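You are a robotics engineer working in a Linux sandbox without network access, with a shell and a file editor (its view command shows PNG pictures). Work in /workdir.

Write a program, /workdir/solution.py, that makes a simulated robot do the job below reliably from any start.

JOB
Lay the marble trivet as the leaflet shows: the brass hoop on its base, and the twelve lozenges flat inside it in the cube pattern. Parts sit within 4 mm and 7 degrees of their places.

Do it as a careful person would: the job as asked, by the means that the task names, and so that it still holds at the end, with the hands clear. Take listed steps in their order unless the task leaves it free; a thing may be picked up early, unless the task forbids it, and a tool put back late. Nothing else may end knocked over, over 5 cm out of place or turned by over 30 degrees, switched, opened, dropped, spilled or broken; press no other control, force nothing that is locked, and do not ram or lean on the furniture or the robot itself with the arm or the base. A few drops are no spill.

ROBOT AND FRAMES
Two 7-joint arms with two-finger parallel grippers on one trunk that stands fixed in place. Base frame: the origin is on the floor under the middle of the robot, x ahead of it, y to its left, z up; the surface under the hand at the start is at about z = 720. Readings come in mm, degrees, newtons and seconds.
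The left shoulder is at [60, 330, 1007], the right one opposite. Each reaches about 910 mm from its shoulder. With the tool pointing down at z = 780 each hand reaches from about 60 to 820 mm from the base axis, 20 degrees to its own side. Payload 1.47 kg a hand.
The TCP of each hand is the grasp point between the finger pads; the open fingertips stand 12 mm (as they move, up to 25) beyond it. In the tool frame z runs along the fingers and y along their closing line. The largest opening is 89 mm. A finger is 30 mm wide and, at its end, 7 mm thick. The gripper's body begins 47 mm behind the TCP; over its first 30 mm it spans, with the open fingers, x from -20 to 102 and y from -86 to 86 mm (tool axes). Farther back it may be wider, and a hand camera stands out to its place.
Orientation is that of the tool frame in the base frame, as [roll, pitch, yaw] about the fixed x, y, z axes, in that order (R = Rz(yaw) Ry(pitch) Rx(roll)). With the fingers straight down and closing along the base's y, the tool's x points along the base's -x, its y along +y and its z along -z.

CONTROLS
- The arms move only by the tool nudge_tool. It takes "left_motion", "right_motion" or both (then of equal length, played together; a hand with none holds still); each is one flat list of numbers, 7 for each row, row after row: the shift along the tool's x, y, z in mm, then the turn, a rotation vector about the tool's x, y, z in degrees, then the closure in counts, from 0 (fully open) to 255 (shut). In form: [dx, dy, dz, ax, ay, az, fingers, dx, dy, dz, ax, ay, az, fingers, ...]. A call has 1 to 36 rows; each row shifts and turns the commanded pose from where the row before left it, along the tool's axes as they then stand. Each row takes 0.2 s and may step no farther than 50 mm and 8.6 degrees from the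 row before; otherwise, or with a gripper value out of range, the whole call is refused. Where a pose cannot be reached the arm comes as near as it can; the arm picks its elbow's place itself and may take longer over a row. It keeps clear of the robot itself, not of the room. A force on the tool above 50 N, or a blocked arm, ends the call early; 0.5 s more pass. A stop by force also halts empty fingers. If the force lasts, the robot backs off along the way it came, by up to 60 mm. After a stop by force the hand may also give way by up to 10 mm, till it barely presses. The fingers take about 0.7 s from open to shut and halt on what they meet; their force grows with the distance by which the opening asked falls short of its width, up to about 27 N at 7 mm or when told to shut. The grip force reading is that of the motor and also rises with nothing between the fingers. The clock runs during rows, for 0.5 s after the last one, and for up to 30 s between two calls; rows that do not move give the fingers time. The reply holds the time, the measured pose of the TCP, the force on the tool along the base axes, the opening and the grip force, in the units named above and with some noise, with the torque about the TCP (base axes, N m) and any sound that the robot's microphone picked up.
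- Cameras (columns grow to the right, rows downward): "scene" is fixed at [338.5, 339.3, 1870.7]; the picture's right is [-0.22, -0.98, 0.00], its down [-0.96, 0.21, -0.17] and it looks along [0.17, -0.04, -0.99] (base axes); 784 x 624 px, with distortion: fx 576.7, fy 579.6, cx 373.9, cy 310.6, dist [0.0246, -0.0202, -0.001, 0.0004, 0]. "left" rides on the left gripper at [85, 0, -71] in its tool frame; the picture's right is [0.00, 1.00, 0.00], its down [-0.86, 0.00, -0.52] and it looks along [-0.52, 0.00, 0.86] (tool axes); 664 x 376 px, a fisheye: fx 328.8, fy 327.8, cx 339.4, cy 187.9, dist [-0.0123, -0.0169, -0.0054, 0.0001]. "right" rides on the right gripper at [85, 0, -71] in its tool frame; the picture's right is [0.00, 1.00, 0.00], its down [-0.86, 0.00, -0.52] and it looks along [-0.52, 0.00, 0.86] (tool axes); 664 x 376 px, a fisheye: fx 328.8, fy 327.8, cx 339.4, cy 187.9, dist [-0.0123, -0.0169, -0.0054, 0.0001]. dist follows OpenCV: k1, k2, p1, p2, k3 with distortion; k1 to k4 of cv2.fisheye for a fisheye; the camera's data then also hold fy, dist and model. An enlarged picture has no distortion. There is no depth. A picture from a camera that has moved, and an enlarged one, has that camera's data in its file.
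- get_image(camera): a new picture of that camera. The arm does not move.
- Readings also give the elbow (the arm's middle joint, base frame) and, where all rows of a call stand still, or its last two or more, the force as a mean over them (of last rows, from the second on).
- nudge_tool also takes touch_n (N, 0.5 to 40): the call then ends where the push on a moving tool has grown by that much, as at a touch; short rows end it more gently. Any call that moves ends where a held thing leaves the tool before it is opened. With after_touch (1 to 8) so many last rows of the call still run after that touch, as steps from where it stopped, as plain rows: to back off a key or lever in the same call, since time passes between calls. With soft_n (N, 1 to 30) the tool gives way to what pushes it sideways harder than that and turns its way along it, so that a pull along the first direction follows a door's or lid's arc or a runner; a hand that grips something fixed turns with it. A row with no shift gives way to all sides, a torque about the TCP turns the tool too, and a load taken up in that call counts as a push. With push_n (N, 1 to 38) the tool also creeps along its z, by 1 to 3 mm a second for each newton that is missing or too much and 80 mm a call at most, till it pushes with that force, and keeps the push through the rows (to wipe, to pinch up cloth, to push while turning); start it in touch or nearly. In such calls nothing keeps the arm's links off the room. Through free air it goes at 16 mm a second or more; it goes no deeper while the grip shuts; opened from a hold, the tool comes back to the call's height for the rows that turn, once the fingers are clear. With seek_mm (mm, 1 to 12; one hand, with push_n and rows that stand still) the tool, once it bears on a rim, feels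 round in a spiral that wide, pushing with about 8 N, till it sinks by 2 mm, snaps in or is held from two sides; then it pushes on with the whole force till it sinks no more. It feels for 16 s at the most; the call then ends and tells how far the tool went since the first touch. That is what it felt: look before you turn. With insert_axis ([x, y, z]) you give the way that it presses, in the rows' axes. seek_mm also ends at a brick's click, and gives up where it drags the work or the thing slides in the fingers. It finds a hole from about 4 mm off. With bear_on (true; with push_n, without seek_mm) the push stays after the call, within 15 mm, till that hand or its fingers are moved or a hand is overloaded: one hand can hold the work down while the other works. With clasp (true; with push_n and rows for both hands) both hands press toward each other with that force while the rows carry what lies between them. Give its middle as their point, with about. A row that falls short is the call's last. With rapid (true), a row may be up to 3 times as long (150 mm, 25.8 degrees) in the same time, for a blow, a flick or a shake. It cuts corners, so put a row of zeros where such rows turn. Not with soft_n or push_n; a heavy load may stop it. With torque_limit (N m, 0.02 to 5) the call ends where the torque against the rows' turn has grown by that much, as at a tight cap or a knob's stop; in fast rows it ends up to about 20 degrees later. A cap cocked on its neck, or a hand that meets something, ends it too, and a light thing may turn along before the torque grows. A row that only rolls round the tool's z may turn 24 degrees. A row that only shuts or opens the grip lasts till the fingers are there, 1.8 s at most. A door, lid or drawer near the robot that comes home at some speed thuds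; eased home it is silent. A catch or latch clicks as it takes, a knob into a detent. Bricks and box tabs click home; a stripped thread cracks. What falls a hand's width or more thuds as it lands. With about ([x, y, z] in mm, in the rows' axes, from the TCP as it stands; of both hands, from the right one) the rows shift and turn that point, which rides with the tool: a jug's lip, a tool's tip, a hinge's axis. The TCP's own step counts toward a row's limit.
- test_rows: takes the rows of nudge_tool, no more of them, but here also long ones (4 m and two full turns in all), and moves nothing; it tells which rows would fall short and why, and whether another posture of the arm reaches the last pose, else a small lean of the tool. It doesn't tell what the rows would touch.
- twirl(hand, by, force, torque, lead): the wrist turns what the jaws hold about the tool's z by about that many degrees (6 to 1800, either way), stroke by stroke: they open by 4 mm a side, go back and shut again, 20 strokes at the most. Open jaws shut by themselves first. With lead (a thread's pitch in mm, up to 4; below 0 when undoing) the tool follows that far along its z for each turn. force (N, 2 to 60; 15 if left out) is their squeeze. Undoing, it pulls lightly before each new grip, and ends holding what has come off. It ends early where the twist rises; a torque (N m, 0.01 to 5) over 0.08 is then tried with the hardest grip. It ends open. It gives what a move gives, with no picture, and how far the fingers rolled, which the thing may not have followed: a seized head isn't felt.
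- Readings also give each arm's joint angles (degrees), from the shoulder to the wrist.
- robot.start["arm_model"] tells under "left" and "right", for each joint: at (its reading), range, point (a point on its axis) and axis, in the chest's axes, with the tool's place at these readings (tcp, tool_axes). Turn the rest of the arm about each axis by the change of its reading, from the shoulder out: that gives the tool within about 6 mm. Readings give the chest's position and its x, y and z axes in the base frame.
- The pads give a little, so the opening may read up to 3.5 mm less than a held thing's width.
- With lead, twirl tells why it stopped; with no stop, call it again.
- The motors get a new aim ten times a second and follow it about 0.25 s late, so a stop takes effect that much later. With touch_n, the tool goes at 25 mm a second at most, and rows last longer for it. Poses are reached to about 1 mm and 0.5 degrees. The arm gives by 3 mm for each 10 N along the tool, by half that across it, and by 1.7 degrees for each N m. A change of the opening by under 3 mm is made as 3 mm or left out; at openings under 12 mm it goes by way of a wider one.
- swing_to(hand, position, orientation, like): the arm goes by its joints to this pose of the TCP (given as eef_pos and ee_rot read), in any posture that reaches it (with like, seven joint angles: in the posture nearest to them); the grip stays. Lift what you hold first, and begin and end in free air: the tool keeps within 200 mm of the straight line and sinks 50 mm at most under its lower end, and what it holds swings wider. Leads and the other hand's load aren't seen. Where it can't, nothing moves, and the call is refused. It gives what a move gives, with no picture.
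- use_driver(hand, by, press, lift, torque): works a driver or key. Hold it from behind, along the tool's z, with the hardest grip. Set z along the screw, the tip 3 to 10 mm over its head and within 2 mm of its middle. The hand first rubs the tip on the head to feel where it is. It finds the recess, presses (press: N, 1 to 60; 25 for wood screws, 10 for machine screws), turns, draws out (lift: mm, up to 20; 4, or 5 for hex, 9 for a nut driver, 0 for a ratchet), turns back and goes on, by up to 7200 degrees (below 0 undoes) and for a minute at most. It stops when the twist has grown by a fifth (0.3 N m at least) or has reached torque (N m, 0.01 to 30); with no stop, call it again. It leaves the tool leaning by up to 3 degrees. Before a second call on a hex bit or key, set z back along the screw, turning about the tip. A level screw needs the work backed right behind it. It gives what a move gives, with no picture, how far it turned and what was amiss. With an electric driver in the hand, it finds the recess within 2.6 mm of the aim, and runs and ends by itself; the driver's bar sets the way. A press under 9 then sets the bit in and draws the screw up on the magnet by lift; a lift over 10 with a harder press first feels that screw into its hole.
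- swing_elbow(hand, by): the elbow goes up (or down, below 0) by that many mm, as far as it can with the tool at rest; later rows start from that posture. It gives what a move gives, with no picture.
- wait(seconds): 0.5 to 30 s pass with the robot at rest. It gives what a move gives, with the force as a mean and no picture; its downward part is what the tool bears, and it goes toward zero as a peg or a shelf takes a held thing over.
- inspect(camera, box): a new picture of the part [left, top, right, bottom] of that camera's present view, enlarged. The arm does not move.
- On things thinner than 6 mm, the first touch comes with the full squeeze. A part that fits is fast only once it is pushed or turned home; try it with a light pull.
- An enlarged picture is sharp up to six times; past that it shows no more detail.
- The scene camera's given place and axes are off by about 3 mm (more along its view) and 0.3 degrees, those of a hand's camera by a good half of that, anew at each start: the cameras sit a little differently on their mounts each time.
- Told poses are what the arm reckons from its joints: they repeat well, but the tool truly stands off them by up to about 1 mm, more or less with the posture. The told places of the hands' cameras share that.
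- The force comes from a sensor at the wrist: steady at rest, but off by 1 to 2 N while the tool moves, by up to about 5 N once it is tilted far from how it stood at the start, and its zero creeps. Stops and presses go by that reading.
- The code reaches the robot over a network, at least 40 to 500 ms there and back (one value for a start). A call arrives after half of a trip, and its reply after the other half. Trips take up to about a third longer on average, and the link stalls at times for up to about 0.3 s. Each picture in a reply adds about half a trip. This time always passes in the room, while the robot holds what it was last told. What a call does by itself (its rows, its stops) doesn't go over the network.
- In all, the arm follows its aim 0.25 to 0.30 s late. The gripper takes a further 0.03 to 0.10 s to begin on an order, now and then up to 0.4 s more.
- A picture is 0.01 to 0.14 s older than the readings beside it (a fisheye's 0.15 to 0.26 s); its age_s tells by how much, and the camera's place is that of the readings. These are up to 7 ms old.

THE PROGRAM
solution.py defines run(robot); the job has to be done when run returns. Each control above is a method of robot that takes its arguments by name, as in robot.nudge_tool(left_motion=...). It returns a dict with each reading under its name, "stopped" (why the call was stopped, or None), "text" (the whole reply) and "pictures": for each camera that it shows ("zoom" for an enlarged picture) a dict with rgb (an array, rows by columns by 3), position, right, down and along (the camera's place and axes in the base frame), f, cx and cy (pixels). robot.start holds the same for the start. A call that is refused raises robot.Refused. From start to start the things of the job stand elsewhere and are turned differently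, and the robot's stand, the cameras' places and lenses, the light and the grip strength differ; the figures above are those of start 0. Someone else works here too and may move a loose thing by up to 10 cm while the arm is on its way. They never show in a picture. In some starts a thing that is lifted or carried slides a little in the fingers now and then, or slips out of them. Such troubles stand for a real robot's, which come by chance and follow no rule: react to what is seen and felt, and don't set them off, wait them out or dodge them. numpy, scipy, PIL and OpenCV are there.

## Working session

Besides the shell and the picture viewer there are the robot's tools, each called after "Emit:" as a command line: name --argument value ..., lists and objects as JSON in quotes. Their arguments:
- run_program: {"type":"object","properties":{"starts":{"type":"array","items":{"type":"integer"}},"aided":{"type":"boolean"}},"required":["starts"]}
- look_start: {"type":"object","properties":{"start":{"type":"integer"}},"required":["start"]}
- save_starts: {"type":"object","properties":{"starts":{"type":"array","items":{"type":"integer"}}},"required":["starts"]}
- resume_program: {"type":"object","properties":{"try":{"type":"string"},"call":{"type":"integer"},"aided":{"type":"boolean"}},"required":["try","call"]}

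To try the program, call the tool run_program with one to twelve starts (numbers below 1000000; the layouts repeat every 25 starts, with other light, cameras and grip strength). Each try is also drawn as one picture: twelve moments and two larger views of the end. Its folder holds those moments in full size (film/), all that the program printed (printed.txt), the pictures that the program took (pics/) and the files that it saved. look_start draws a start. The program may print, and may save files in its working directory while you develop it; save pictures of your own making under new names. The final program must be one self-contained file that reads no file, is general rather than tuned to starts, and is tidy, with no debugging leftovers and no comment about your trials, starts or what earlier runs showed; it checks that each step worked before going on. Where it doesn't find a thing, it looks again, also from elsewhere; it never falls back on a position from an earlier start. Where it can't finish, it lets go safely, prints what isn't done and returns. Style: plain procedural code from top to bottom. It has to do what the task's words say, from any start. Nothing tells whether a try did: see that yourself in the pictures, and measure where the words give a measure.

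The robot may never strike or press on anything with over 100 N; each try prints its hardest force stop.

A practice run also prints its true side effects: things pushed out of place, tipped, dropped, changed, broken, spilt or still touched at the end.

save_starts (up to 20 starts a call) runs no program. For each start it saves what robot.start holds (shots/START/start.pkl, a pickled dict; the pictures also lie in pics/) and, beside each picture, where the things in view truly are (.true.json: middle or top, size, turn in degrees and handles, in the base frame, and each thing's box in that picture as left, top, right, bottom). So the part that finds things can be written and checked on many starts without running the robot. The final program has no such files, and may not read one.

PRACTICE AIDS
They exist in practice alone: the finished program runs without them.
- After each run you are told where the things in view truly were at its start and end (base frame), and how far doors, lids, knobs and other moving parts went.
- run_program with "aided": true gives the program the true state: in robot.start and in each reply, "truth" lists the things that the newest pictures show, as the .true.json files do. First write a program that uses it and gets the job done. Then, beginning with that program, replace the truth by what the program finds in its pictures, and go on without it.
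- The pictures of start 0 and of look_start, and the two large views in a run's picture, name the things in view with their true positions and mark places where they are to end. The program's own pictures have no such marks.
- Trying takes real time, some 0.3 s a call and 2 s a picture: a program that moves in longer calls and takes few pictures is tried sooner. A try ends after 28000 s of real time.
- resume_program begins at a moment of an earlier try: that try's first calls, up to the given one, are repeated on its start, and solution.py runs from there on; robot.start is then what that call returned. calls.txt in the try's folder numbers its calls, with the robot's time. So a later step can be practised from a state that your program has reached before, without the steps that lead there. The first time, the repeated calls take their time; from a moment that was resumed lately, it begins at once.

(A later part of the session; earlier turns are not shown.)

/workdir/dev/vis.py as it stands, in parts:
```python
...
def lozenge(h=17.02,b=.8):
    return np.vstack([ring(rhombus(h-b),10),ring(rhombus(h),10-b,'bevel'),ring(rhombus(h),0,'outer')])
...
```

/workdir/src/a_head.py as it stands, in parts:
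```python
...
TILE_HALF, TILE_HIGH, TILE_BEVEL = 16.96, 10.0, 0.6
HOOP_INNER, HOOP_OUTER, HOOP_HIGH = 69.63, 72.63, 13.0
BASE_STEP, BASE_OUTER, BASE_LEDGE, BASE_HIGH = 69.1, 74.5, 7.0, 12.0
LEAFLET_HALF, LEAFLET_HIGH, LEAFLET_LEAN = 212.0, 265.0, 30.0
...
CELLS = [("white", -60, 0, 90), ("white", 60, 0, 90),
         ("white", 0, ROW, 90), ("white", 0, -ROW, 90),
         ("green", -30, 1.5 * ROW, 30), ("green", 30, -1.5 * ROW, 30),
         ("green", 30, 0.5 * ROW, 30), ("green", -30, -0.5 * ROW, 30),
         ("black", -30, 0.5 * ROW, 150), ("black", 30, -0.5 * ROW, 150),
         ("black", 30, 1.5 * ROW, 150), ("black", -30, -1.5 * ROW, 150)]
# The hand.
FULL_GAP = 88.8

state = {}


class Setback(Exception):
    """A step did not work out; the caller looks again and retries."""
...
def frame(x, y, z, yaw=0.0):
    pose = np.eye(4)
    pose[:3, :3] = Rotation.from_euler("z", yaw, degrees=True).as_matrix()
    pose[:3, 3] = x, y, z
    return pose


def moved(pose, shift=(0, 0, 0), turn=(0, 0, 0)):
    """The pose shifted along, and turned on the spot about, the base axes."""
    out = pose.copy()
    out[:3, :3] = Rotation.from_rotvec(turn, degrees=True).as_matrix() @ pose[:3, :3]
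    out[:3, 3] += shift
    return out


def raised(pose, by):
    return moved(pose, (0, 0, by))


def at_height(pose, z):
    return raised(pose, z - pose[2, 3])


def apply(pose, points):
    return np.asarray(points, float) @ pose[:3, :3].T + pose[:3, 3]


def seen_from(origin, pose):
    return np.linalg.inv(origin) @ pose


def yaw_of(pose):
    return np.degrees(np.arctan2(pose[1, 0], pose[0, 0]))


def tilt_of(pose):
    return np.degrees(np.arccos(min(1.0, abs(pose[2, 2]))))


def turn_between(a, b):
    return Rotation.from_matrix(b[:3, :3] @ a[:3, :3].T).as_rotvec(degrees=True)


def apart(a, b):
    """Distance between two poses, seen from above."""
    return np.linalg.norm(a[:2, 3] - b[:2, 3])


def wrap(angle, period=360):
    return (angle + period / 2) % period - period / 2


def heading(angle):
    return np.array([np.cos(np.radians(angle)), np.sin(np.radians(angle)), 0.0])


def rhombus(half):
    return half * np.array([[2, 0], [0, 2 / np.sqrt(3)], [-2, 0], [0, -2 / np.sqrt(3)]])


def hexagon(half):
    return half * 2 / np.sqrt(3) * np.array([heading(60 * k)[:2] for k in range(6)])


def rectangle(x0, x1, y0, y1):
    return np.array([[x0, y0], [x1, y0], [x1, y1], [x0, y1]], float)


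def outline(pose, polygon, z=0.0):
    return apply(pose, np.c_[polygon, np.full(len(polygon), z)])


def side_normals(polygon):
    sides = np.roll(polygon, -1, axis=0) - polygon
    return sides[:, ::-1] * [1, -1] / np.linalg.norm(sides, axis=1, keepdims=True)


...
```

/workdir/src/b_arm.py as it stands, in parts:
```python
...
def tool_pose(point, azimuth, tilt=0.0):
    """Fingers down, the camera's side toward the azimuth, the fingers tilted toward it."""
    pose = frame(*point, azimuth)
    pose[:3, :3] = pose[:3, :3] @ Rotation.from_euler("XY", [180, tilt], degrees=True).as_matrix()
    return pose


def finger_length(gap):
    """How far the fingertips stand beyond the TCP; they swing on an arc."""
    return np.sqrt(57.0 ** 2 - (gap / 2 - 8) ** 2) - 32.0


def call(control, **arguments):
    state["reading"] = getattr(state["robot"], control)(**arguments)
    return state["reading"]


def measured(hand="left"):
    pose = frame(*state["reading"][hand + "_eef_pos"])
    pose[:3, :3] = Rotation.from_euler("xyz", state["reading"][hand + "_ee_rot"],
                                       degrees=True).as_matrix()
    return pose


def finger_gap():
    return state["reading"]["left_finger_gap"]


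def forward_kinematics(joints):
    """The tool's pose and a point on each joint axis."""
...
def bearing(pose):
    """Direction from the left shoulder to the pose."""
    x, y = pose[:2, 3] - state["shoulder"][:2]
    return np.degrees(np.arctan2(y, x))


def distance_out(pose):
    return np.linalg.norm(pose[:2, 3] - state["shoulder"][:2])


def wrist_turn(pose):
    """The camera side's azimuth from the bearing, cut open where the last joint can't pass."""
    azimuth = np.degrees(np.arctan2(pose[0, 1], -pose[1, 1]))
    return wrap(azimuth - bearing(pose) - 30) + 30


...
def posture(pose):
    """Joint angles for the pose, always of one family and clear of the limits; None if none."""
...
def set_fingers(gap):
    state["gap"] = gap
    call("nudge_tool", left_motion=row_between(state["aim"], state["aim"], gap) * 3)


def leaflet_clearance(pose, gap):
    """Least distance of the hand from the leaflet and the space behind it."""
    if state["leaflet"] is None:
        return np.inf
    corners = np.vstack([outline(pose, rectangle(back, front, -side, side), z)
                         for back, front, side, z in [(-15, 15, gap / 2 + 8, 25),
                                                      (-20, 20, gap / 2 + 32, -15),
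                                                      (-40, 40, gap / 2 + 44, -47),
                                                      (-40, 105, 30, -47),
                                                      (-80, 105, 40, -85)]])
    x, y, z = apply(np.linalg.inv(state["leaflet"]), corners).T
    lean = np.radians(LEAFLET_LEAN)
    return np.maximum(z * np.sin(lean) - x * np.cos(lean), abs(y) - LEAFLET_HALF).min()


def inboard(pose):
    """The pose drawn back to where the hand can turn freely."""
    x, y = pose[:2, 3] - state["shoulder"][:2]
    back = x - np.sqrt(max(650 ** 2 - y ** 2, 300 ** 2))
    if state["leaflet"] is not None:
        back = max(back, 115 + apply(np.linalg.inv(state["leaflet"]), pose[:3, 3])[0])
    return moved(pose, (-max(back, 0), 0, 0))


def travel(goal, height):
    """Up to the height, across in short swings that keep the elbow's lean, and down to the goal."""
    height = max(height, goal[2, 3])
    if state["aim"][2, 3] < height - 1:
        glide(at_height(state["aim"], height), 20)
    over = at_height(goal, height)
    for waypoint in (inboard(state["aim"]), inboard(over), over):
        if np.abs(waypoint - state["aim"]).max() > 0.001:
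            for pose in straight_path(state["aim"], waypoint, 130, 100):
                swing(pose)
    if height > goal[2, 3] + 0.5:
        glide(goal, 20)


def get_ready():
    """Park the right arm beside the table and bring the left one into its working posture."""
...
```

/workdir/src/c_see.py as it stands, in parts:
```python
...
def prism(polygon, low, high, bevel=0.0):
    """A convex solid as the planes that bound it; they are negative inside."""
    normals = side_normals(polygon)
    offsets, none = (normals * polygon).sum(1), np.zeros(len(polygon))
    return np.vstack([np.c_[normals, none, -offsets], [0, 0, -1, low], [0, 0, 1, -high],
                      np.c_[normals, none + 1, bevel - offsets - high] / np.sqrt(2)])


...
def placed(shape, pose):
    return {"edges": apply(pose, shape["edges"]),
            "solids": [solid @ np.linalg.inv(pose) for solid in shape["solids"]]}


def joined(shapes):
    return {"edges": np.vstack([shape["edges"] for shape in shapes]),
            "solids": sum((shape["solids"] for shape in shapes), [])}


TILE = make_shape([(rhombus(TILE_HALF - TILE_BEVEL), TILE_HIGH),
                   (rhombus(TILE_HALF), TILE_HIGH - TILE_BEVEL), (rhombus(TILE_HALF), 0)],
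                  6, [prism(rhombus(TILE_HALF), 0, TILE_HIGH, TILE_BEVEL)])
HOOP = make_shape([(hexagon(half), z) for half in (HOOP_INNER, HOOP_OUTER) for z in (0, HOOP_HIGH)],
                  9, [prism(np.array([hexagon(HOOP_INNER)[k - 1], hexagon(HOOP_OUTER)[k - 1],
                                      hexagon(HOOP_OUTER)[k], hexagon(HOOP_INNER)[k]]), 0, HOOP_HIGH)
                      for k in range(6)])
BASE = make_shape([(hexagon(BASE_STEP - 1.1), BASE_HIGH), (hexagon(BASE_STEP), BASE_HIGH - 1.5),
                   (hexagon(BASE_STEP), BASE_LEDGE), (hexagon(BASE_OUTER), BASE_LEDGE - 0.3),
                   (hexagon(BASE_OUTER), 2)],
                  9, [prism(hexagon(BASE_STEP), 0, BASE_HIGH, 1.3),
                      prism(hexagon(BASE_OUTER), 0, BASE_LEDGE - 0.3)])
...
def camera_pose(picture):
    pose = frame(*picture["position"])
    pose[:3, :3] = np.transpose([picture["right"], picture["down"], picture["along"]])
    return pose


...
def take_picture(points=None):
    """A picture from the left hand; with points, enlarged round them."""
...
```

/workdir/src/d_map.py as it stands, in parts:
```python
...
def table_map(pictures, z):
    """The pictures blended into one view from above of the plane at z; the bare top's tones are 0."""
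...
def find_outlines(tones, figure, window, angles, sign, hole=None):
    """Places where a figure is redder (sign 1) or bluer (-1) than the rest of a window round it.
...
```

```bash
cd /workdir; python3 - <<'E'
s=open('src/a_head.py').read()
s=s.replace('''FULL_GAP = 88.8
''','''FULL_GAP = 88.8
TILE_GRIP, HOOP_GRIP = 4.3, 6.8     # how far the fingertips reach down the part's side
CRUISE = 64.0                       # the TCP's height over the table between two places
''')
open('src/a_head.py','w').write(s)
s=open('src/b_arm.py').read()
s=s.replace('''def inboard(pose):
    """The pose drawn back to where the hand can turn freely."""''','''def inboard(pose, radius):
    """The pose drawn back to where the hand can turn freely, sweeping that radius."""''')
s=s.replace("back = max(back, 115 + apply","back = max(back, radius + apply")
s=s.replace('''def travel(goal, height):
    """Up to the height, across in short swings that keep the elbow's lean, and down to the goal."""
    height = max(height, goal[2, 3])
''','''def travel(goal, radius=100.0):
    """Up, across in short swings that keep the elbow's lean, and down to the goal."""
    height = max(state["table"] + CRUISE, goal[2, 3])
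''')
s=s.replace('(inboard(state["aim"]), inboard(over), over)','(inboard(state["aim"], radius), inboard(over, radius), over)')
s=s.replace('''def leaflet_clearance''','''def upward_force():
    return call("wait", seconds=0.5)["left_wrist_force"][2]


def feel_down(depth, step=0.6):
    """Lower the tool slowly by the depth at most. True if it came to bear on something."""
    free, goal = upward_force(), raised(state["aim"], -depth)
    while state["aim"][2, 3] > goal[2, 3] + 0.2:
        if glide(goal, step, touch=2) and upward_force() > free + 0.7:
            return True
    return False


def settle(goal, tolerance):
    """Bring the tool's measured pose to the goal; the arm ignores the smallest orders, so it hops."""
    for attempt in range(8):
        shift, turn = goal[:3, 3] - measured()[:3, 3], turn_between(measured(), goal)
        if np.linalg.norm(shift * [1, 1, 0.5]) + 0.3 * np.linalg.norm(turn) < tolerance:
            return
        aim = moved(state["aim"], shift, turn)
        if np.linalg.norm(shift) < 2:
            glide(raised(aim, 2))
        glide(aim, 5)


def leaflet_clearance''')
open('src/b_arm.py','w').write(s)

s=open('src/d_map.py').read()
s+='''def colour_of(tones):
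    """A lozenge's colour from its tones less those of the table."""
    return "green" if tones[2] > 0.045 else "white" if tones[0] > 0.22 else "black"


def nearest_yaw(pose, yaw, period):
    """The pose turned about its own upright, by its symmetry, as near as can be to the yaw."""
    return pose @ frame(0, 0, 0, period * round(wrap(yaw - yaw_of(pose)) / period))


def survey():
    """Look the table over, from other places each time, and note the parts that lie on it."""
    x, y, azimuth = [(0, 0, 90), (-50, 60, 115), (40, -50, 70)][state["surveys"] % 3]
    state["surveys"] += 1
    views = [tool_pose((530 + x, along + y * (tilt == 0), state["table"] + 260), azimuth, tilt)
             for along, tilt in [(5, 0), (250, 0), (480, 0), (600, 25)]]
    pictures = []
    for view in views:
        travel(view)
        pictures.append(take_picture())
    foot = rectangle(0, 14, -LEAFLET_HALF, LEAFLET_HALF)
    window = rectangle(-14, 14, -LEAFLET_HALF - 20, LEAFLET_HALF + 20)
    for clearness, pose, _, _ in find_outlines(table_map(pictures, state["table"]), foot, window,
                                               range(-30, 31, 2), -1)[:1]:
        if clearness > 1.7:
            state["leaflet"] = pose
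    tones = table_map(pictures, state["table"] + TILE_HIGH)
    hoops = find_outlines(tones, hexagon(HOOP_OUTER + 2), hexagon(HOOP_OUTER + 14),
                          range(0, 60, 4), 1, hole=hexagon(HOOP_INNER - 3))
    state["hoop"] = hoops[0][1] if hoops else None
    bases = find_outlines(tones, hexagon(BASE_OUTER), hexagon(BASE_OUTER + 14), range(0, 60, 4), -1)
    if bases and bases[0][0] > 1.4:
        state["base"] = bases[0][1]
    state["loose"] = [{"colour": colour_of(figure - rest), "pose": pose}
                      for clearness, pose, figure, rest in find_outlines(
                          tones, rhombus(TILE_HALF), rhombus(TILE_HALF + 10), range(0, 180, 10), -1)
                      if clearness > 1.5 and rest[1] > -0.09 and on_free_table(pose)]


def on_free_table(pose):
    """Whether the place lies off the base and off the leaflet."""
    if state["base"] is not None and apart(pose, state["base"]) < BASE_OUTER + 8:
        return False
    if state["leaflet"] is None:
        return True
    x, y = seen_from(state["leaflet"], pose)[:2, 3]
    return x < -10 or abs(y) > LEAFLET_HALF + 10


'''
open('src/d_map.py','w').write(s)
E
cat > src/e_job.py <<'E'
# ---------------------------------------------------------------- measuring and handling

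def look_at(pose, radius):
    """An enlarged picture of what lies within the radius of a part."""
    return take_picture(outline(pose, hexagon(radius * 0.93), TILE_HIGH))


def view_of(pose, azimuth):
    """A tool pose from which the whole of the base or the hoop is seen."""
    return tool_pose(pose[:3, 3] - 15 * heading(azimuth) + [0, 0, 100], azimuth)


def calibrate():
    """Find the camera's offset on the hand: see the base from opposite sides, then touch its top."""
    seen = []
    for azimuth in (90, -90):
        travel(view_of(state["base"], azimuth))
        pose, share = fit(look_at(state["base"], 105), BASE, state["base"], 5, 2.5, lift=4)
        if share < 0.3:
            raise Setback("the base is not where it was seen")
        seen.append(pose)
    middle = (seen[0][:3, 3] + seen[1][:3, 3]) / 2
    state["gap"] = 2 * TILE_HALF
    travel(tool_pose(middle + [0, 0, BASE_HIGH + finger_length(state["gap"]) + 9], -90))
    if not feel_down(18, 1.0):
        raise Setback("the base's top was not felt")
    middle[2] = state["table"] = measured()[2, 3] - finger_length(finger_gap()) - BASE_HIGH
    state["camera error"] = state["camera error"] + measured()[:3, :3].T @ (middle - seen[1][:3, 3])
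    state["base"], state["calibrated"] = frame(*middle, yaw_of(seen[1])), True
    glide(raised(state["aim"], 10))


def awkwardness(pose, gap):
    """How ill a tool pose suits the wrist and the leaflet; infinite if it can't be had."""
    clearance, turn = leaflet_clearance(pose, gap), wrist_turn(pose)
    if (clearance < 0 or abs(turn - 30) > 135 or posture(pose) is None
            or posture(at_height(pose, max(pose[2, 3], state["table"] + CRUISE))) is None):
        return np.inf
    return abs(turn - 30) + 10 * max(0, 25 - clearance)


def easiest(poses, gap):
    costs = [awkwardness(pose, gap) for pose in poses]
    return poses[int(np.argmin(costs))] if min(costs) < np.inf else None


def check_hold(width):
    if not width - 2.5 < finger_gap() < width + 3:
        raise Setback("the part is not in the fingers")


def take(grasp, opening, width):
    """Go down from over the grasp with the fingers so far open, shut them on the part, and lift it."""
    state["gap"] = opening
    glide(raised(grasp, 9), 15)
    if glide(grasp, 2, touch=4):
        raise Setback("the fingers met something on the way down")
    settle(grasp, 0.7)
    set_fingers(max(0, width - 8))
    check_hold(width)
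    state["grasped at"] = measured()
    glide(at_height(state["aim"], state["table"] + CRUISE), 10)
    check_hold(width)


def let_go(opening):
    set_fingers(opening)
    state["held"] = None
    glide(at_height(state["aim"], state["table"] + CRUISE), 10)


def corner_heights(pose, polygon):
    return outline(pose, polygon)[:, 2]


# ---------------------------------------------------------------- the hoop

def take_hoop():
    """Grip the hoop by the middle of one wall."""
    if state["hoop"] is None:
        raise Setback("the hoop is not in sight")
    hoop, wall = state["hoop"], (HOOP_INNER + HOOP_OUTER) / 2
    z = HOOP_HIGH - HOOP_GRIP + finger_length(0)
    grasp = easiest([hoop @ frame(0, 0, 0, turn) @ tool_pose((0, side * wall, z), 0)
                     for turn in range(0, 360, 60) for side in (1, -1)], 30)
    if grasp is None:
        raise Setback("the hoop is out of reach")
    grip = seen_from(hoop, grasp)
    state["gap"] = 50
    travel(at_height(grasp, state["table"] + CRUISE + 10))
    hoop, share = fit(look_at(hoop, 105), HOOP, hoop, 5, 2.5, lift=1)
    if share < 0.45:
        raise Setback("the hoop is not where it was seen")
    state["held"] = {"shape": HOOP, "grip": np.linalg.inv(grip)}
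    take(hoop @ grip, 24, HOOP_OUTER - HOOP_INNER)


def measure_held(picture, slide, turn):
    """Find the held part in the picture and note how it sits in the fingers. Returns its pose."""
    held = state["held"]
    pose, share = fit(picture, held["shape"], measured() @ held["grip"], slide, turn, slide, turn)
    if share < 0.45:
        raise Setback("the part does not sit in the fingers as it should")
    held["grip"] = seen_from(measured(), pose)
    return pose


def tool_for(pose):
    """The tool pose that puts the held part at this pose."""
    return pose @ np.linalg.inv(state["held"]["grip"])


def lay_hoop():
    take_hoop()
    glide(raised(state["aim"], 10))
    base, hover = state["base"], BASE_HIGH + 25
    travel(easiest([tool_for(base @ frame(0, 0, hover, turn)) for turn in range(0, 360, 60)], 3), 170)
    for height in (BASE_HIGH + 10, BASE_HIGH + 2.5):
        picture = look_at(base, 110)
        hoop = measure_held(picture, 2, 3)
        base, share = fit(picture, BASE, base, 2, 1, lift=0.5, others=placed(HOOP, hoop)["solids"])
        if share < 0.3:
            raise Setback("the base is not where it was seen")
        seat = nearest_yaw(raised(base, BASE_LEDGE), yaw_of(hoop), 60)
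        settle(tool_for(at_height(seat, base[2, 3] + height)), 0.45)
    feel_down(BASE_HIGH + 2.5 - BASE_LEDGE + 0.5)
    let_go(20)
    travel(view_of(base, 90))
    hoop, share = fit(look_at(seat, 100), HOOP, seat, 1.5, 1, 1.5, 1.5,
                      others=placed(BASE, base)["solids"])
    if share < 0.45 or np.abs(corner_heights(hoop, hexagon(HOOP_OUTER)) - seat[2, 3]).max() > 1.5:
        raise Setback("the hoop is not seated")
    reading_side = yaw_of(state["leaflet"]) - 90
    state["trivet"] = nearest_yaw(frame(*hoop[:2, 3], seat[2, 3], yaw_of(hoop)), reading_side, 60)


# ---------------------------------------------------------------- the lozenges

FLOOR = BASE_HIGH - BASE_LEDGE      # the base's top over the hoop's foot


def trivet_shape(leave_out=None):
    """The hoop with the lozenges laid so far, in the hoop's frame."""
    floor = {"edges": np.zeros((0, 2, 3)), "solids": [prism(hexagon(BASE_STEP), -BASE_LEDGE, FLOOR)]}
    return joined([HOOP, floor] + [placed(TILE, pose) for k, pose in enumerate(state["laid"])
                                   if k != leave_out])


def measure_trivet(picture, slide, others=()):
    pose, share = fit(picture, trivet_shape(), state["trivet"], slide, slide / 2, 0.3, 0.1, others)
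    if share < 0.35:
        raise Setback("the trivet is not as it was left")
    return pose


def side_grasps(tile):
    """The four upright grasps on a pair of the lozenge's sides."""
    z = TILE_HIGH - TILE_GRIP + finger_length(2 * TILE_HALF)
    return [tile @ tool_pose((0, 0, z), turn) for turn in (30, -30, 150, -150)]


def far_grasp(tile):
    """A grasp with the fingers tilted outward, and its width: on two sides, or else on the points."""
    for width, turns, inward in ((2 * TILE_HALF, (30, -30, 150, -150), 7), (4 * TILE_HALF, (90, -90), 0)):
        for tilt in range(10, 51, 5):
            poses = [tool_pose((0, 0, 0), yaw_of(tile) + turn, tilt) for turn in turns]
            poses = [moved(pose, tile[:3, 3] + [0, 0, 2] - inward * heading(yaw_of(pose))
                           - apply(pose, [-15, 0, finger_length(width)])) for pose in poses
                     if abs(wrist_turn(pose)) < 70]
            grasp = easiest(poses, width + 14) if poses else None
            if grasp is not None and posture(moved(grasp, 4 * heading(bearing(grasp)))) is not None:
                return grasp, width
    raise Setback("a lozenge is out of reach")


def take_tile(part):
    """Pick a loose lozenge up. True if it is held upright, ready to be laid."""
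    tile = part["pose"]
    grasp, width = easiest(side_grasps(tile), 48), 2 * TILE_HALF
    if grasp is None or distance_out(grasp) > 695:
        grasp, width = far_grasp(tile)
    grip = seen_from(tile, grasp)
    state["gap"] = min(width + 30, FULL_GAP)
    travel(at_height(grasp, state["table"] + CRUISE))
    state["loose"] = [other for other in state["loose"] if other is not part]
    tile, share = fit(look_at(tile, 50), TILE, tile, 4, 5, lift=0.7)
    if share < 0.5:
        raise Setback("a lozenge is not where it was seen")
    state["held"] = {"shape": TILE, "grip": np.linalg.inv(grip), "colour": part["colour"]}
    take(tile @ grip, width + 14, width)
    state["held"]["grip"] = seen_from(state["grasped at"], tile)
    state["held"]["grip"][1, 3] = 0
    return tilt_of(grasp) < 1


def free_spot(radius):
    """The nearest place within easy reach where a part of that radius has room round it."""
    taken = [(part["pose"], 34) for part in state["loose"]] + [(state["base"], 86)]
    if state["trivet"] is None and state["hoop"] is not None and state["held"]["shape"] is TILE:
        taken.append((state["hoop"], 84))
    spots = [frame(x, y, state["table"]) for x in range(380, 720, 15) for y in range(0, 640, 15)]

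    def cost(spot):
        room = min([apart(spot, pose) - size for pose, size in taken]
                   + [-seen_from(state["leaflet"], spot)[0, 3] - 40, 710 - distance_out(spot)])
        return apart(spot, state["aim"]) + 30 * max(0, radius + 25 - room)

    return min(spots, key=cost)


def set_down():
    """Put the held lozenge down on a free place nearby."""
    tile, spot = state["aim"] @ state["held"]["grip"], free_spot(34)
    place = frame(*spot[:3, 3], yaw_of(tile) - wrist_turn(state["aim"]))
    travel(tool_for(raised(place, 6)))
    feel_down(9, 1.0)
    state["loose"].append({"colour": state["held"]["colour"], "pose": place})
    let_go(min(finger_gap() + 14, FULL_GAP))


def best_place(cell):
    """The cell's pose, shifted and turned so that the joints to its neighbours come out even."""
    solids, rows, slack = trivet_shape()["solids"], [], []
    corners = outline(cell, rhombus(TILE_HALF), 5)
    for a, b, normal in zip(corners, np.roll(corners, -1, axis=0), side_normals(corners[:, :2])):
        for point in (0.75 * a + 0.25 * b, 0.25 * a + 0.75 * b):
            joint = min((solid[:, :3] @ point + solid[:, 3]).max() for solid in solids)
            rows.append([*normal, np.cross(point - cell[:3, 3], [*normal, 0])[2]])
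            slack.append(joint - 0.7 if joint < 3 else 0)
    x, y, turn = np.linalg.lstsq(rows, slack, rcond=None)[0]
    return moved(cell, (x, y, 0), (0, 0, np.degrees(turn)))


def insert_tile(cell):
    """Carry the held lozenge over its cell and lower it in, as far as the fingers can follow."""
    target = best_place(cell)
    hover = state["table"] + CRUISE
    travel(easiest([at_height(tool_for(state["trivet"] @ target @ frame(0, 0, 0, turn)), hover)
                    for turn in (0, 180)], 2 * TILE_HALF))
    check_hold(2 * TILE_HALF)
    for attempt in range(4):
        for radius, slide, height in ((85, 1.5, 4), (55, 0.5, 1.5)):
            picture = look_at(state["trivet"] @ target, radius)
            tile = measure_held(picture, slide, 2 * slide)
            state["trivet"] = measure_trivet(picture, slide, placed(TILE, tile)["solids"])
            place = nearest_yaw(state["trivet"] @ target, yaw_of(tile), 180)
            settle(tool_for(raised(place, TILE_HIGH + height)), 0.3 * height)
        tips = measured()[2, 3] - finger_length(finger_gap())
        if not feel_down(tips - place[2, 3] - TILE_HIGH - 0.9):
            return
        if (measured() @ state["held"]["grip"])[2, 3] < place[2, 3] + TILE_HIGH - 2.5:
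            glide(raised(state["aim"], 1.5))
            return
        glide(raised(state["aim"], 10))
    raise Setback("a lozenge does not go into its place")


def check_tile(cell):
    """See that the lozenge just let go lies flat in its cell, and note where it and the others lie."""
    picture = look_at(state["trivet"] @ cell, 70)
    state["laid"].append(cell)
    trivet = state["trivet"] = measure_trivet(picture, 0.5)
    others = placed(trivet_shape(len(state["laid"]) - 1), trivet)["solids"]
    tile, share = fit(picture, TILE, trivet @ cell, 1, 1.5, 2, 4, others)
    heights = corner_heights(seen_from(trivet, tile), rhombus(TILE_HALF)) - FLOOR
    if share < 0.45 or np.abs(heights).max() > 2:
        state["laid"].pop()
        raise Setback("a lozenge does not lie flat in its place")
    for k, pose in enumerate(state["laid"]):
        if apart(pose, cell) < 45:
            others = placed(trivet_shape(k), trivet)["solids"]
            tile, share = fit(picture, TILE, trivet @ pose, 0.6, 0.8, others=others)
            if share > 0.5:
                state["laid"][k] = seen_from(trivet, tile)


def lay_tile():
    """Lay the leaflet's next lozenge."""
    colour, right, away, axis = CELLS[len(state["laid"])]
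    parts = [part for part in state["loose"] if part["colour"] == colour]
    if not parts:
        raise Setback(f"no {colour} lozenge is in sight")
    if not take_tile(min(parts, key=lambda part: apart(part["pose"], state["trivet"]))):
        set_down()
        return
    cell = frame(right, away, FLOOR, axis)
    insert_tile(cell)
    let_go(2 * TILE_HALF + 14)
    check_tile(cell)


def run(robot):
    state.update(robot=robot, reading=robot.start, gap=FULL_GAP, table=720.0, surveys=0, held=None,
                 leaflet=None, base=None, hoop=None, trivet=None, loose=[], laid=[], calibrated=False)
    state["shoulder"] = forward_kinematics(robot.start["left_joint angles"])[1][0]
    state["aim"] = measured()
    state["camera mount"] = seen_from(measured(), camera_pose(robot.start["pictures"]["left"]))
    state["camera error"] = np.zeros(3)
    get_ready()
    survey()
    calibrate()
    lay_hoop()
    while len(state["laid"]) < len(CELLS):
        lay_tile()
    travel(view_of(state["trivet"], 90))
    look_at(state["trivet"], 90)
E
cat > dev/log.py <<'E'


# ---- development logging
import pickle as _pk, time as _tm, sys as _sys
_LOG = open("log.txt", "w")
np.set_printoptions(precision=2, suppress=True, linewidth=200)
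_n = [0]
def _say(*a):
    print(f"[{_n[0]} {state['reading']['time_s']:.0f}s]", *a, file=_LOG, flush=True)
def _p(T):
    r = Rotation.from_matrix(T[:3, :3] @ frame(0, 0, 0, -yaw_of(T))[:3, :3]).as_rotvec(degrees=True)
    return f"({T[0,3]:.2f} {T[1,3]:.2f} {T[2,3]:.2f} yaw {yaw_of(T):.2f} tilt {tilt_of(T):.2f})"
_call = call
def call(control, **a):
    _n[0] += 1
    r = _call(control, **a)
    if r.get("stopped"): _say("STOP", control, r["stopped"][:110], r["left_wrist_force"])
    if "sound" in r["text"].lower() or "heard" in r["text"].lower(): _say("SOUND", [l for l in r["text"].split("\n") if "sound" in l.lower() or "heard" in l.lower()])
    return r
_fit = fit
_fits = []
def fit(picture, shape, pose, *a, **k):
    out = _fit(picture, shape, pose, *a, **k)
    name = "TILE" if shape is TILE else "HOOP" if shape is HOOP else "BASE" if shape is BASE else "TRIV"
    _say("fit", _sys._getframe(1).f_code.co_name, name, _p(out[0]), "d", out[0][:3, 3] - pose[:3, 3], turn_between(pose, out[0]), f"share {out[1]:.2f}")
    _fits.append(dict(n=_n[0], who=_sys._getframe(1).f_code.co_name, name=name, shape=shape, pose=pose, a=a, k=k, out=out, cam=picture["pose"], fingers=picture["fingers"], tool=measured(), gap=finger_gap()))
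    return out
_glide = glide
def glide(goal, *a, **k):
    out = _glide(goal, *a, **k)
    who = _sys._getframe(1).f_code.co_name
    if who in ("settle", "feel_down"):
        _say("  ", who, "aim", state["aim"][:3, 3], "off", measured()[:3, 3] - state["aim"][:3, 3], turn_between(state["aim"], measured()), "F", state["reading"]["left_wrist_force"])
    return out
_settle = settle
def settle(goal, *a, **k):
    n = _n[0]
    _settle(goal, *a, **k)
    _say("settled in", _n[0] - n, measured()[:3, 3] - goal[:3, 3], turn_between(goal, measured()))
def _wrap(name, after=None):
    f = globals()[name]
    def g(*a, **k):
        _say(">>", name, *[_p(x) if isinstance(x, np.ndarray) and x.shape == (4, 4) else x for x in a if not isinstance(x, dict)])
        try:
            out = f(*a, **k)
        except Setback as e:
            _say("SETBACK in", name, e); raise
        if after: _say("<<", name, after())
        return out
    globals()[name] = g
_wrap("survey", lambda: (state["leaflet"] is not None and _p(state["leaflet"]), state["base"] is not None and _p(state["base"]), state["hoop"] is not None and _p(state["hoop"]), [(p["colour"][0], *p["pose"][:2, 3].astype(int).tolist()) for p in state["loose"]]))
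_wrap("calibrate", lambda: (state["camera error"], state["table"]))
_wrap("take", lambda: (finger_gap(), _p(state["grasped at"])))
_wrap("check_tile", lambda: [np.array([*(p[:2, 3] - c[1:3]), wrap(yaw_of(p) - c[3], 180)]) for p, c in zip(state["laid"], CELLS)][-1:])
for _f in ("lay_hoop", "lay_tile", "set_down", "insert_tile", "let_go"): _wrap(_f)
_run = run
def run(robot):
    try:
        _run(robot)
    finally:
        _pk.dump(_fits, open("fits.pkl", "wb"))
        _say("laid", [np.array([*(p[:2, 3] - c[1:3]), wrap(yaw_of(p) - c[3], 180)]) for p, c in zip(state["laid"], CELLS)])
E
cat > dev/build.sh <<'E'
#!/bin/sh
cd /workdir
cat src/a_head.py src/b_arm.py src/c_see.py src/d_map.py src/e_job.py > solution.py
[ "$1" = final ] || cat dev/log.py >> solution.py
python3 -m py_compile solution.py && python3 -m pyflakes solution.py 2>/dev/null
exit 0
E
chmod +x dev/build.sh; dev/build.sh; tail -c 300 src/b_arm.py | cat -A | tail -4
```

```text
    glide(ready)$
    swing(ready)$
$
$
```

Emit:
run_program --starts '[3]'

```text
start 3: the program crashed; ended at 16 s after 7 calls; force stops 0; side effects: none; picture: runs/012_start3/film.png
truly, at the start (base frame, mm): brass hoop middle [454.0, 556.0, 726.0], turned 141.0 degrees; marble lozenge middle [654.0, -105.0, 725.0], turned 178.0 degrees; marble lozenge middle [469.0, 279.0, 725.0], turned 152.0 degrees; marble lozenge middle [780.0, 30.0, 725.0], turned 97.0 degrees; marble lozenge middle [580.0, 136.0, 725.0], turned -121.0 degrees; marble lozenge middle [349.0, 265.0, 725.0], turned 3.0 degrees; marble lozenge middle [849.0, 656.0, 725.0], turned -110.0 degrees; marble lozenge middle [516.0, -32.0, 725.0], turned -76.0 degrees; marble lozenge middle [621.0, 505.0, 725.0], turned 168.0 degrees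; marble lozenge middle [656.0, 145.0, 725.0], turned -83.0 degrees; marble lozenge middle [690.0, 618.0, 725.0], turned 56.0 degrees; marble lozenge middle [751.0, 337.0, 725.0], turned 80.0 degrees; marble lozenge middle [306.0, 86.0, 725.0], turned 130.0 degrees; trivet base middle [605.0, 330.0, 726.0], turned -90.0 degrees
truly, at the end (base frame, mm): brass hoop middle [454.0, 556.0, 726.0], turned 141.0 degrees; marble lozenge middle [654.0, -105.0, 725.0], turned 178.0 degrees; marble lozenge middle [469.0, 279.0, 725.0], turned 152.0 degrees; marble lozenge middle [780.0, 30.0, 725.0], turned 97.0 degrees; marble lozenge middle [580.0, 136.0, 725.0], turned -121.0 degrees; marble lozenge middle [349.0, 265.0, 725.0], turned 3.0 degrees; marble lozenge middle [849.0, 656.0, 725.0], turned -110.0 degrees; marble lozenge middle [516.0, -32.0, 725.0], turned -76.0 degrees; marble lozenge middle [621.0, 505.0, 725.0], turned 168.0 degrees; marble lozenge middle [656.0, 145.0, 725.0], turned -83.0 degrees; marble lozenge middle [690.0, 618.0, 725.0], turned 56.0 degrees; marble lozenge middle [751.0, 337.0, 725.0], turned 80.0 degrees; marble lozenge middle [306.0, 86.0, 725.0], turned 130.0 degrees; trivet base middle [605.0, 330.0, 726.0], turned -90.0 degrees
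Traceback (most recent call last):
  File "solution.py", line 1011, in run
    _run(robot)
    ~~~~^^^^^^^
  File "solution.py", line 946, in run
    survey()
    ~~~~~~^^
  File "solution.py", line 997, in g
    out = f(*a, **k)
  File "solution.py", line 617, in survey
    pictures.append(take_picture())
                    ~~~~~~~~~~~~^^
  File "solution.py", line 464, in take_picture
    return prepared(picture, measured(), finger_gap())
                             ~~~~~~~~^^
  File "solution.py", line 146, in measured
    pose = frame(*state["reading"][hand + "_eef_pos"])
                  ~~~~~~~~~~~~~~~~^^^^^^^^^^^^^^^^^^^
KeyError: 'left_eef_pos'

During handling of the above exception, another exception occurred:

Traceback (most recent call last):
  File "solution.py", line 1014, in run
    _say("laid", [np.array([*(p[:2, 3] - c[1:3]), wrap(yaw_of(p) - c[3], 180)]) for p, c in zip(state["laid"], CELLS)])
    ~~~~^^^^^^^^^^^^^^^^^^^^^^^^^^^^^^^^^^^^^^^^^^^^^^^^^^^^^^^^^^^^^^^^^^^^^^^^^^^^^^^^^^^^^^^^^^^^^^^^^^^^^^^^^^^^^^^
  File "solution.py", line 961, in _say
    print(f"[{_n[0]} {state['reading']['time_s']:.0f}s]", *a, file=_LOG, flush=True)
                      ~~~~~~~~~~~~~~~~^^^^^^^^^^
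KeyError: 'time_s'
```

```bash
cd /workdir; python3 - <<'E'
s=open('src/b_arm.py').read()
s=s.replace('''    state["reading"] = getattr(state["robot"], control)(**arguments)
    return state["reading"]
''','''    reply = getattr(state["robot"], control)(**arguments)
    state["reading"] = {**state["reading"], **reply}
    return reply
''')
open('src/b_arm.py','w').write(s)
E
dev/build.sh; wc -l src/*
```

```text
  125 src/a_head.py
  223 src/b_arm.py
  198 src/c_see.py
  101 src/d_map.py
  306 src/e_job.py
  953 total
```

Emit:
run_program --starts '[3]'

```text
start 3: the program crashed; ended at 983 s after 803 calls; force stops 0; side effects: none; picture: runs/013_start3/film.png
truly, at the start (base frame, mm): brass hoop middle [454.0, 556.0, 726.0], turned 141.0 degrees; marble lozenge middle [654.0, -105.0, 725.0], turned 178.0 degrees; marble lozenge middle [469.0, 279.0, 725.0], turned 152.0 degrees; marble lozenge middle [780.0, 30.0, 725.0], turned 97.0 degrees; marble lozenge middle [580.0, 136.0, 725.0], turned -121.0 degrees; marble lozenge middle [349.0, 265.0, 725.0], turned 3.0 degrees; marble lozenge middle [849.0, 656.0, 725.0], turned -110.0 degrees; marble lozenge middle [516.0, -32.0, 725.0], turned -76.0 degrees; marble lozenge middle [621.0, 505.0, 725.0], turned 168.0 degrees; marble lozenge middle [656.0, 145.0, 725.0], turned -83.0 degrees; marble lozenge middle [690.0, 618.0, 725.0], turned 56.0 degrees; marble lozenge middle [751.0, 337.0, 725.0], turned 80.0 degrees; marble lozenge middle [306.0, 86.0, 725.0], turned 130.0 degrees; trivet base middle [605.0, 330.0, 726.0], turned -90.0 degrees
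truly, at the end (base frame, mm): brass hoop middle [605.0, 330.0, 733.0], turned 90.0 degrees; marble lozenge middle [654.0, -105.0, 725.0], turned 178.0 degrees; marble lozenge middle [605.0, 390.0, 737.0], turned -180.0 degrees; marble lozenge middle [780.0, 30.0, 725.0], turned 97.0 degrees; marble lozenge middle [580.0, 136.0, 725.0], turned -121.0 degrees; marble lozenge middle [349.0, 265.0, 725.0], turned 3.0 degrees; marble lozenge middle [849.0, 656.0, 725.0], turned -110.0 degrees; marble lozenge middle [516.0, -32.0, 725.0], turned -76.0 degrees; marble lozenge middle [621.0, 505.0, 725.0], turned 168.0 degrees; marble lozenge middle [656.0, 145.0, 725.0], turned -83.0 degrees; marble lozenge middle [690.0, 618.0, 725.0], turned 56.0 degrees; marble lozenge middle [751.0, 337.0, 725.0], turned 80.0 degrees; marble lozenge middle [306.0, 86.0, 725.0], turned 130.0 degrees; trivet base middle [605.0, 330.0, 726.0], turned -90.0 degrees; leaflet middle [889.0, 310.0, 853.0], turned -90.0 degrees
Traceback (most recent call last):
  File "solution.py", line 1012, in run
    _run(robot)
    ~~~~^^^^^^^
  File "solution.py", line 951, in run
    lay_tile()
    ~~~~~~~~^^
  File "solution.py", line 998, in g
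    out = f(*a, **k)
  File "solution.py", line 936, in lay_tile
    check_tile(cell)
    ~~~~~~~~~~^^^^^^
  File "solution.py", line 998, in g
    out = f(*a, **k)
  File "solution.py", line 915, in check_tile
    raise Setback("a lozenge does not lie flat in its place")
<run_path>.Setback: a lozenge does not lie flat in its place
```

```bash
cd /workdir; f=runs/013_start3/log.txt; wc -l $f; grep -v "feel_down aim\|STOP" $f | cut -c1-190 | head -90; grep -n "feel_down aim\|STOP" $f | cut -c1-200 | sed -n '1,14p;100,104p'
```

```text
766 runs/013_start3/log.txt
[3 10s] >> survey
[19 27s] << survey ('(792.00 310.00 720.00 yaw 0.00 tilt 0.00)', '(600.00 336.00 720.00 yaw 28.00 tilt 0.00)', '(452.00 560.00 720.00 yaw 20.00 tilt 0.00)', [('g', 576, 142), ('w', 466, 282)
[19 27s] >> calibrate
[24 36s] fit calibrate BASE (603.42 331.40 716.89 yaw 30.01 tilt 0.00) d [ 3.42 -4.6  -3.11] [-0.    0.    2.01] share 0.63
[28 44s] fit calibrate BASE (605.80 329.23 717.03 yaw 30.00 tilt 0.00) d [ 5.8  -6.77 -2.97] [ 0. -0.  2.] share 0.64
[730 896s] << calibrate (array([-1.1 ,  1.18, -3.22]), np.float64(720.252506710591))
[730 896s] >> lay_hoop
[736 904s] fit take_hoop HOOP (454.09 556.08 720.25 yaw 20.74 tilt 0.00) d [ 2.09 -3.92  0.25] [0.   0.   0.74] share 0.81
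[736 904s] >> take (383.89 567.51 750.89 yaw 80.74 tilt 0.00) 24 3.0
[738 908s] settled in 0 [ 0.01 -0.11 -0.19] [-0.22 -0.07 -0.34]
[740 911s] << take (3.2, '(383.90 567.50 750.80 yaw 80.90 tilt 0.22)')
[745 916s] fit measure_held HOOP (604.16 330.12 753.10 yaw -29.89 tilt 3.64) d [-0.26  0.11 -4.32] [3.4  1.79 0.06] share 0.69
[745 916s] fit lay_hoop BASE (605.25 329.60 719.83 yaw 29.99 tilt 0.00) d [ 0.64 -0.72 -0.42] [ 0.    0.   -0.02] share 0.60
[746 918s]    settle aim [569.25 393.26 772.05] off [-0.45  0.44 -0.15] [ 0.33 -0.09  0.08] F [0.3, -0.2, -1.5]
[747 918s]    settle aim [569.47 392.61 774.11] off [ 0.13  0.19 -0.41] [0.06 0.05 0.06] F [0.0, -0.4, -1.3]
[748 919s]    settle aim [569.47 392.61 772.11] off [ 0.03  0.09 -0.21] [ 0.11 -0.04  0.06] F [0.2, -0.2, -1.4]
[749 920s]    settle aim [568.98 392.96 774.17] off [ 0.32  0.04 -0.47] [-0.1   0.02  0.04] F [0.1, 0.1, -1.2]
[750 921s]    settle aim [568.98 392.96 772.17] off [ 0.22 -0.06 -0.37] [-0.1   0.02  0.04] F [0.3, -0.1, -1.2]
[750 921s] settled in 5 [ 0.19 -0.15 -0.16] [-0.22  0.05 -0.02]
[752 922s] fit measure_held HOOP (605.09 329.37 741.20 yaw -29.91 tilt 0.33) d [-0.29  0.15 -0.88] [-0.03 -0.27  0.12] share 0.71
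[752 922s] fit lay_hoop BASE (605.41 329.98 720.05 yaw 30.03 tilt 0.00) d [0.16 0.38 0.21] [0.   0.   0.04] share 0.66
[753 924s]    settle aim [569.48 393.46 765.92] off [ 0.22 -0.86  0.08] [-0.09 -0.05  0.09] F [0.2, -0.2, -1.3]
[754 925s]    settle aim [569.47 394.16 767.67] off [ 0.03 -0.26 -0.07] [ 0.   -0.06  0.15] F [0.0, 0.1, -1.2]
[755 926s]    settle aim [569.47 394.16 765.67] off [ 0.03 -0.36 -0.37] [-0.08 -0.11  0.15] F [0.1, -0.1, -1.3]
[756 926s]    settle aim [569.66 393.67 768.13] off [-0.16  0.23 -0.03] [ 0.01 -0.13  0.2 ] F [0.3, -0.4, -1.3]
[757 927s]    settle aim [569.66 393.67 766.13] off [-0.26  0.13  0.27] [ 0.01 -0.13  0.2 ] F [0.3, -0.3, -1.2]
[758 928s]    settle aim [569.96 393.17 767.48] off [ 0.24  0.03 -0.68] [ 0.11 -0.14  0.25] F [0.8, -0.1, -1.5]
[759 929s]    settle aim [569.96 393.17 765.48] off [-0.16 -0.47  0.02] [ 0.02 -0.19  0.25] F [0.3, -0.1, -1.4]
[760 930s]    settle aim [569.85 393.78 767.73] off [ 0.25 -0.28 -0.53] [-0.08  0.14 -0.2 ] F [0.1, 0.0, -0.9]
[761 931s]    settle aim [569.85 393.78 765.73] off [-0.35 -0.18 -0.03] [-0.08  0.14 -0.2 ] F [0.0, 0.1, -1.3]
[762 932s]    settle aim [570.05 393.48 767.79] off [ 0.15 -0.18 -0.49] [ 0.03 -0.1  -0.14] F [-0.1, -0.1, -1.5]
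[763 933s]    settle aim [570.05 393.48 765.79] off [ 0.15 -0.18 -0.09] [ 0.03 -0.1  -0.14] F [0.2, -0.1, -1.1]
[764 934s]    settle aim [569.54 393.49 767.84] off [ 0.06 -0.09 -0.54] [-0.02  0.15 -0.09] F [0.0, -0.2, -1.5]
[765 934s]    settle aim [569.54 393.49 765.84] off [ 0.46 -0.19 -0.04] [-0.11  0.1  -0.09] F [0.0, -0.1, -1.1]
[765 934s] settled in 13 [ 0.31 -0.    0.05] [-0.14  0.2   0.05]
[769 942s] >> let_go 20
[775 949s] fit lay_hoop HOOP (605.03 330.21 727.55 yaw -30.06 tilt 0.38) d [-0.38  0.23  0.51] [ 0.12  0.36 -0.09] share 0.75
[775 949s] >> lay_tile
[779 954s] fit take_tile TILE (468.63 278.82 721.36 yaw 152.03 tilt 0.00) d [ 2.63 -3.18  1.36] [-0.    0.    2.03] share 0.62
[779 954s] >> take (468.63 278.82 751.35 yaw 2.03 tilt 0.00) 47.92 33.92
[781 958s] settled in 0 [ 0.07 -0.12  0.25] [ 0.   -0.   -0.13]
[783 961s] << take (33.6, '(468.60 278.50 751.70 yaw 1.90 tilt 0.00)')
[783 961s] >> insert_tile (-60.00 0.00 5.00 yaw 90.00 tilt 0.00)
[787 964s] fit measure_held TILE (604.73 389.72 753.22 yaw 179.20 tilt 1.22) d [-0.57 -0.28 -0.94] [ 0.1   1.36 -0.83] share 0.79
[787 964s] fit measure_trivet TRIV (605.01 329.50 727.10 yaw -90.19 tilt 0.20) d [-0.02 -0.7   0.06] [-0.14  0.14 -0.13] share 0.83
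[788 966s]    settle aim [604.96 390.11 776.98] off [-0.06  0.29  0.02] [-0.03 -0.1   0.06] F [0.2, -0.1, -0.1]
[788 966s] settled in 1 [-0.2   0.48 -0.23] [ 0.01  0.03 -0.02]
[790 967s] fit measure_held TILE (604.75 389.85 745.89 yaw 179.66 tilt 0.29) d [-0.33 -0.1   0.07] [-0.14 -0.02 -0.03] share 0.81
[790 967s] fit measure_trivet TRIV (604.25 329.38 726.71 yaw -90.11 tilt 0.32) d [-0.76 -0.12 -0.39] [-0.1   0.07  0.08] share 0.83
[791 968s]    settle aim [604.59 389.7  774.05] off [-0.49 -0.1  -0.25] [ 0.1  -0.05 -0.27] F [0.1, -0.2, 0.3]
[792 969s]    settle aim [605.13 389.98 776.42] off [-0.23  0.42 -0.32] [ 0.15 -0.06 -0.  ] F [-0.2, -0.2, -0.4]
[793 970s]    settle aim [605.13 389.98 774.42] off [-0.23  0.02  0.38] [ 0.15 -0.06 -0.  ] F [0.2, -0.3, -0.1]
[794 971s]    settle aim [604.87 389.86 775.8 ] off [ 0.13  0.14 -0.1 ] [ 0.2  -0.06  0.27] F [0.1, -0.1, 0.2]
[795 972s]    settle aim [604.87 389.86 773.8 ] off [-0.07  0.14 -0.3 ] [ 0.2  -0.06  0.27] F [0.0, -0.1, -0.1]
[796 973s]    settle aim [604.71 389.75 776.47] off [-0.21  0.15  0.23] [ 0.24 -0.06  0.03] F [0.0, 0.0, -0.3]
[797 974s]    settle aim [604.71 389.75 774.47] off [ 0.09  0.15 -0.07] [ 0.24 -0.06  0.03] F [0.2, 0.1, -0.3]
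[797 974s] settled in 7 [0.16 0.02 0.23] [ 0.05 -0.   -0.23]
[799 978s] >> let_go 47.92
[801 981s] >> check_tile (-60.00 0.00 5.00 yaw 90.00 tilt 0.00)
[803 982s] fit measure_trivet TRIV (604.45 329.39 726.73 yaw -90.00 tilt 0.18) d [0.2  0.01 0.02] [ 0.1  -0.1   0.11] share 0.58
[803 982s] fit check_tile TILE (605.26 389.90 733.54 yaw 0.11 tilt 2.81) d [0.8  0.5  1.96] [-1.85  1.87  0.15] share 0.60
[803 982s] SETBACK in check_tile a lozenge does not lie flat in its place
[803 982s] SETBACK in lay_tile a lozenge does not lie flat in its place
[803 982s] laid []
6:[32 50s] STOP nudge_tool stopped in row 8 (left hand): the force on the tool changed by as much as was asked; the commanded pose now li [-0.1, 0.0, 0.5]
7:[32 50s]    feel_down aim [604.61 330.31 756.7 ] off [-0.51 -0.71  0.  ] [ 0.1 -0.1  0.2] F [-0.1, 0.0, 0.5]
8:[34 52s] STOP nudge_tool stopped in row 3 (left hand): the force on the tool changed by as much as was asked; the commanded pose now li [-0.3, 0.0, 0.6]
9:[34 52s]    feel_down aim [604.61 330.31 756.6 ] off [-0.01  0.49  0.  ] [ 0.1 -0.1  0.2] F [-0.3, 0.0, 0.6]
10:[36 55s] STOP nudge_tool stopped in row 3 (left hand): the force on the tool changed by as much as was asked; the commanded pose now li [-0.6, 0.0, 0.4]
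11:[36 55s]    feel_down aim [604.61 330.31 756.6 ] off [-0.01  0.49  0.  ] [ 0.1 -0.1  0.2] F [-0.6, 0.0, 0.4]
12:[38 57s] STOP nudge_tool stopped in row 3 (left hand): the force on the tool changed by as much as was asked; the commanded pose now li [-0.5, -0.2, 0.6]
13:[38 57s]    feel_down aim [604.61 330.31 756.6 ] off [0.09 0.49 0.  ] [ 0.1 -0.1  0.2] F [-0.5, -0.2, 0.6]
14:[40 59s] STOP nudge_tool stopped in row 3 (left hand): the force on the tool changed by as much as was asked; the commanded pose now li [-0.4, -0.1, 0.3]
15:[40 59s]    feel_down aim [604.61 330.31 756.6 ] off [0.09 0.49 0.  ] [ 0.1 -0.1  0.2] F [-0.4, -0.1, 0.3]
16:[42 62s] STOP nudge_tool stopped in row 3 (left hand): the force on the tool changed by as much as was asked; the commanded pose now li [-0.2, -0.1, 0.3]
17:[42 62s]    feel_down aim [604.61 330.31 756.6 ] off [0.09 0.49 0.  ] [ 0.1 -0.1  0.2] F [-0.2, -0.1, 0.3]
18:[44 64s] STOP nudge_tool stopped in row 3 (left hand): the force on the tool changed by as much as was asked; the commanded pose now li [-0.4, -0.1, 0.3]
19:[44 64s]    feel_down aim [604.61 330.31 756.6 ] off [0.19 0.49 0.  ] [ 0.1 -0.1  0.2] F [-0.4, -0.1, 0.3]
105:[130 168s]    feel_down aim [604.61 330.31 756.7 ] off [ 0.39 -0.01  0.  ] [ 0.1 -0.1  0.2] F [-0.4, -0.2, -0.1]
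106:[132 170s] STOP nudge_tool stopped in row 3 (left hand): the force on the tool changed by as much as was asked; the commanded pose now li [-0.3, -0.2, -0.1]
107:[132 170s]    feel_down aim [604.61 330.31 756.7 ] off [ 0.29 -0.01  0.  ] [ 0.1 -0.1  0.2] F [-0.3, -0.2, -0.1]
108:[134 173s] STOP nudge_tool stopped in row 3 (left hand): the force on the tool changed by as much as was asked; the commanded pose now li [-0.5, 0.1, 0.3]
109:[134 173s]    feel_down aim [604.61 330.31 756.7 ] off [ 0.29 -0.01  0.  ] [ 0.1 -0.1  0.2] F [-0.5, 0.1, 0.3]
```

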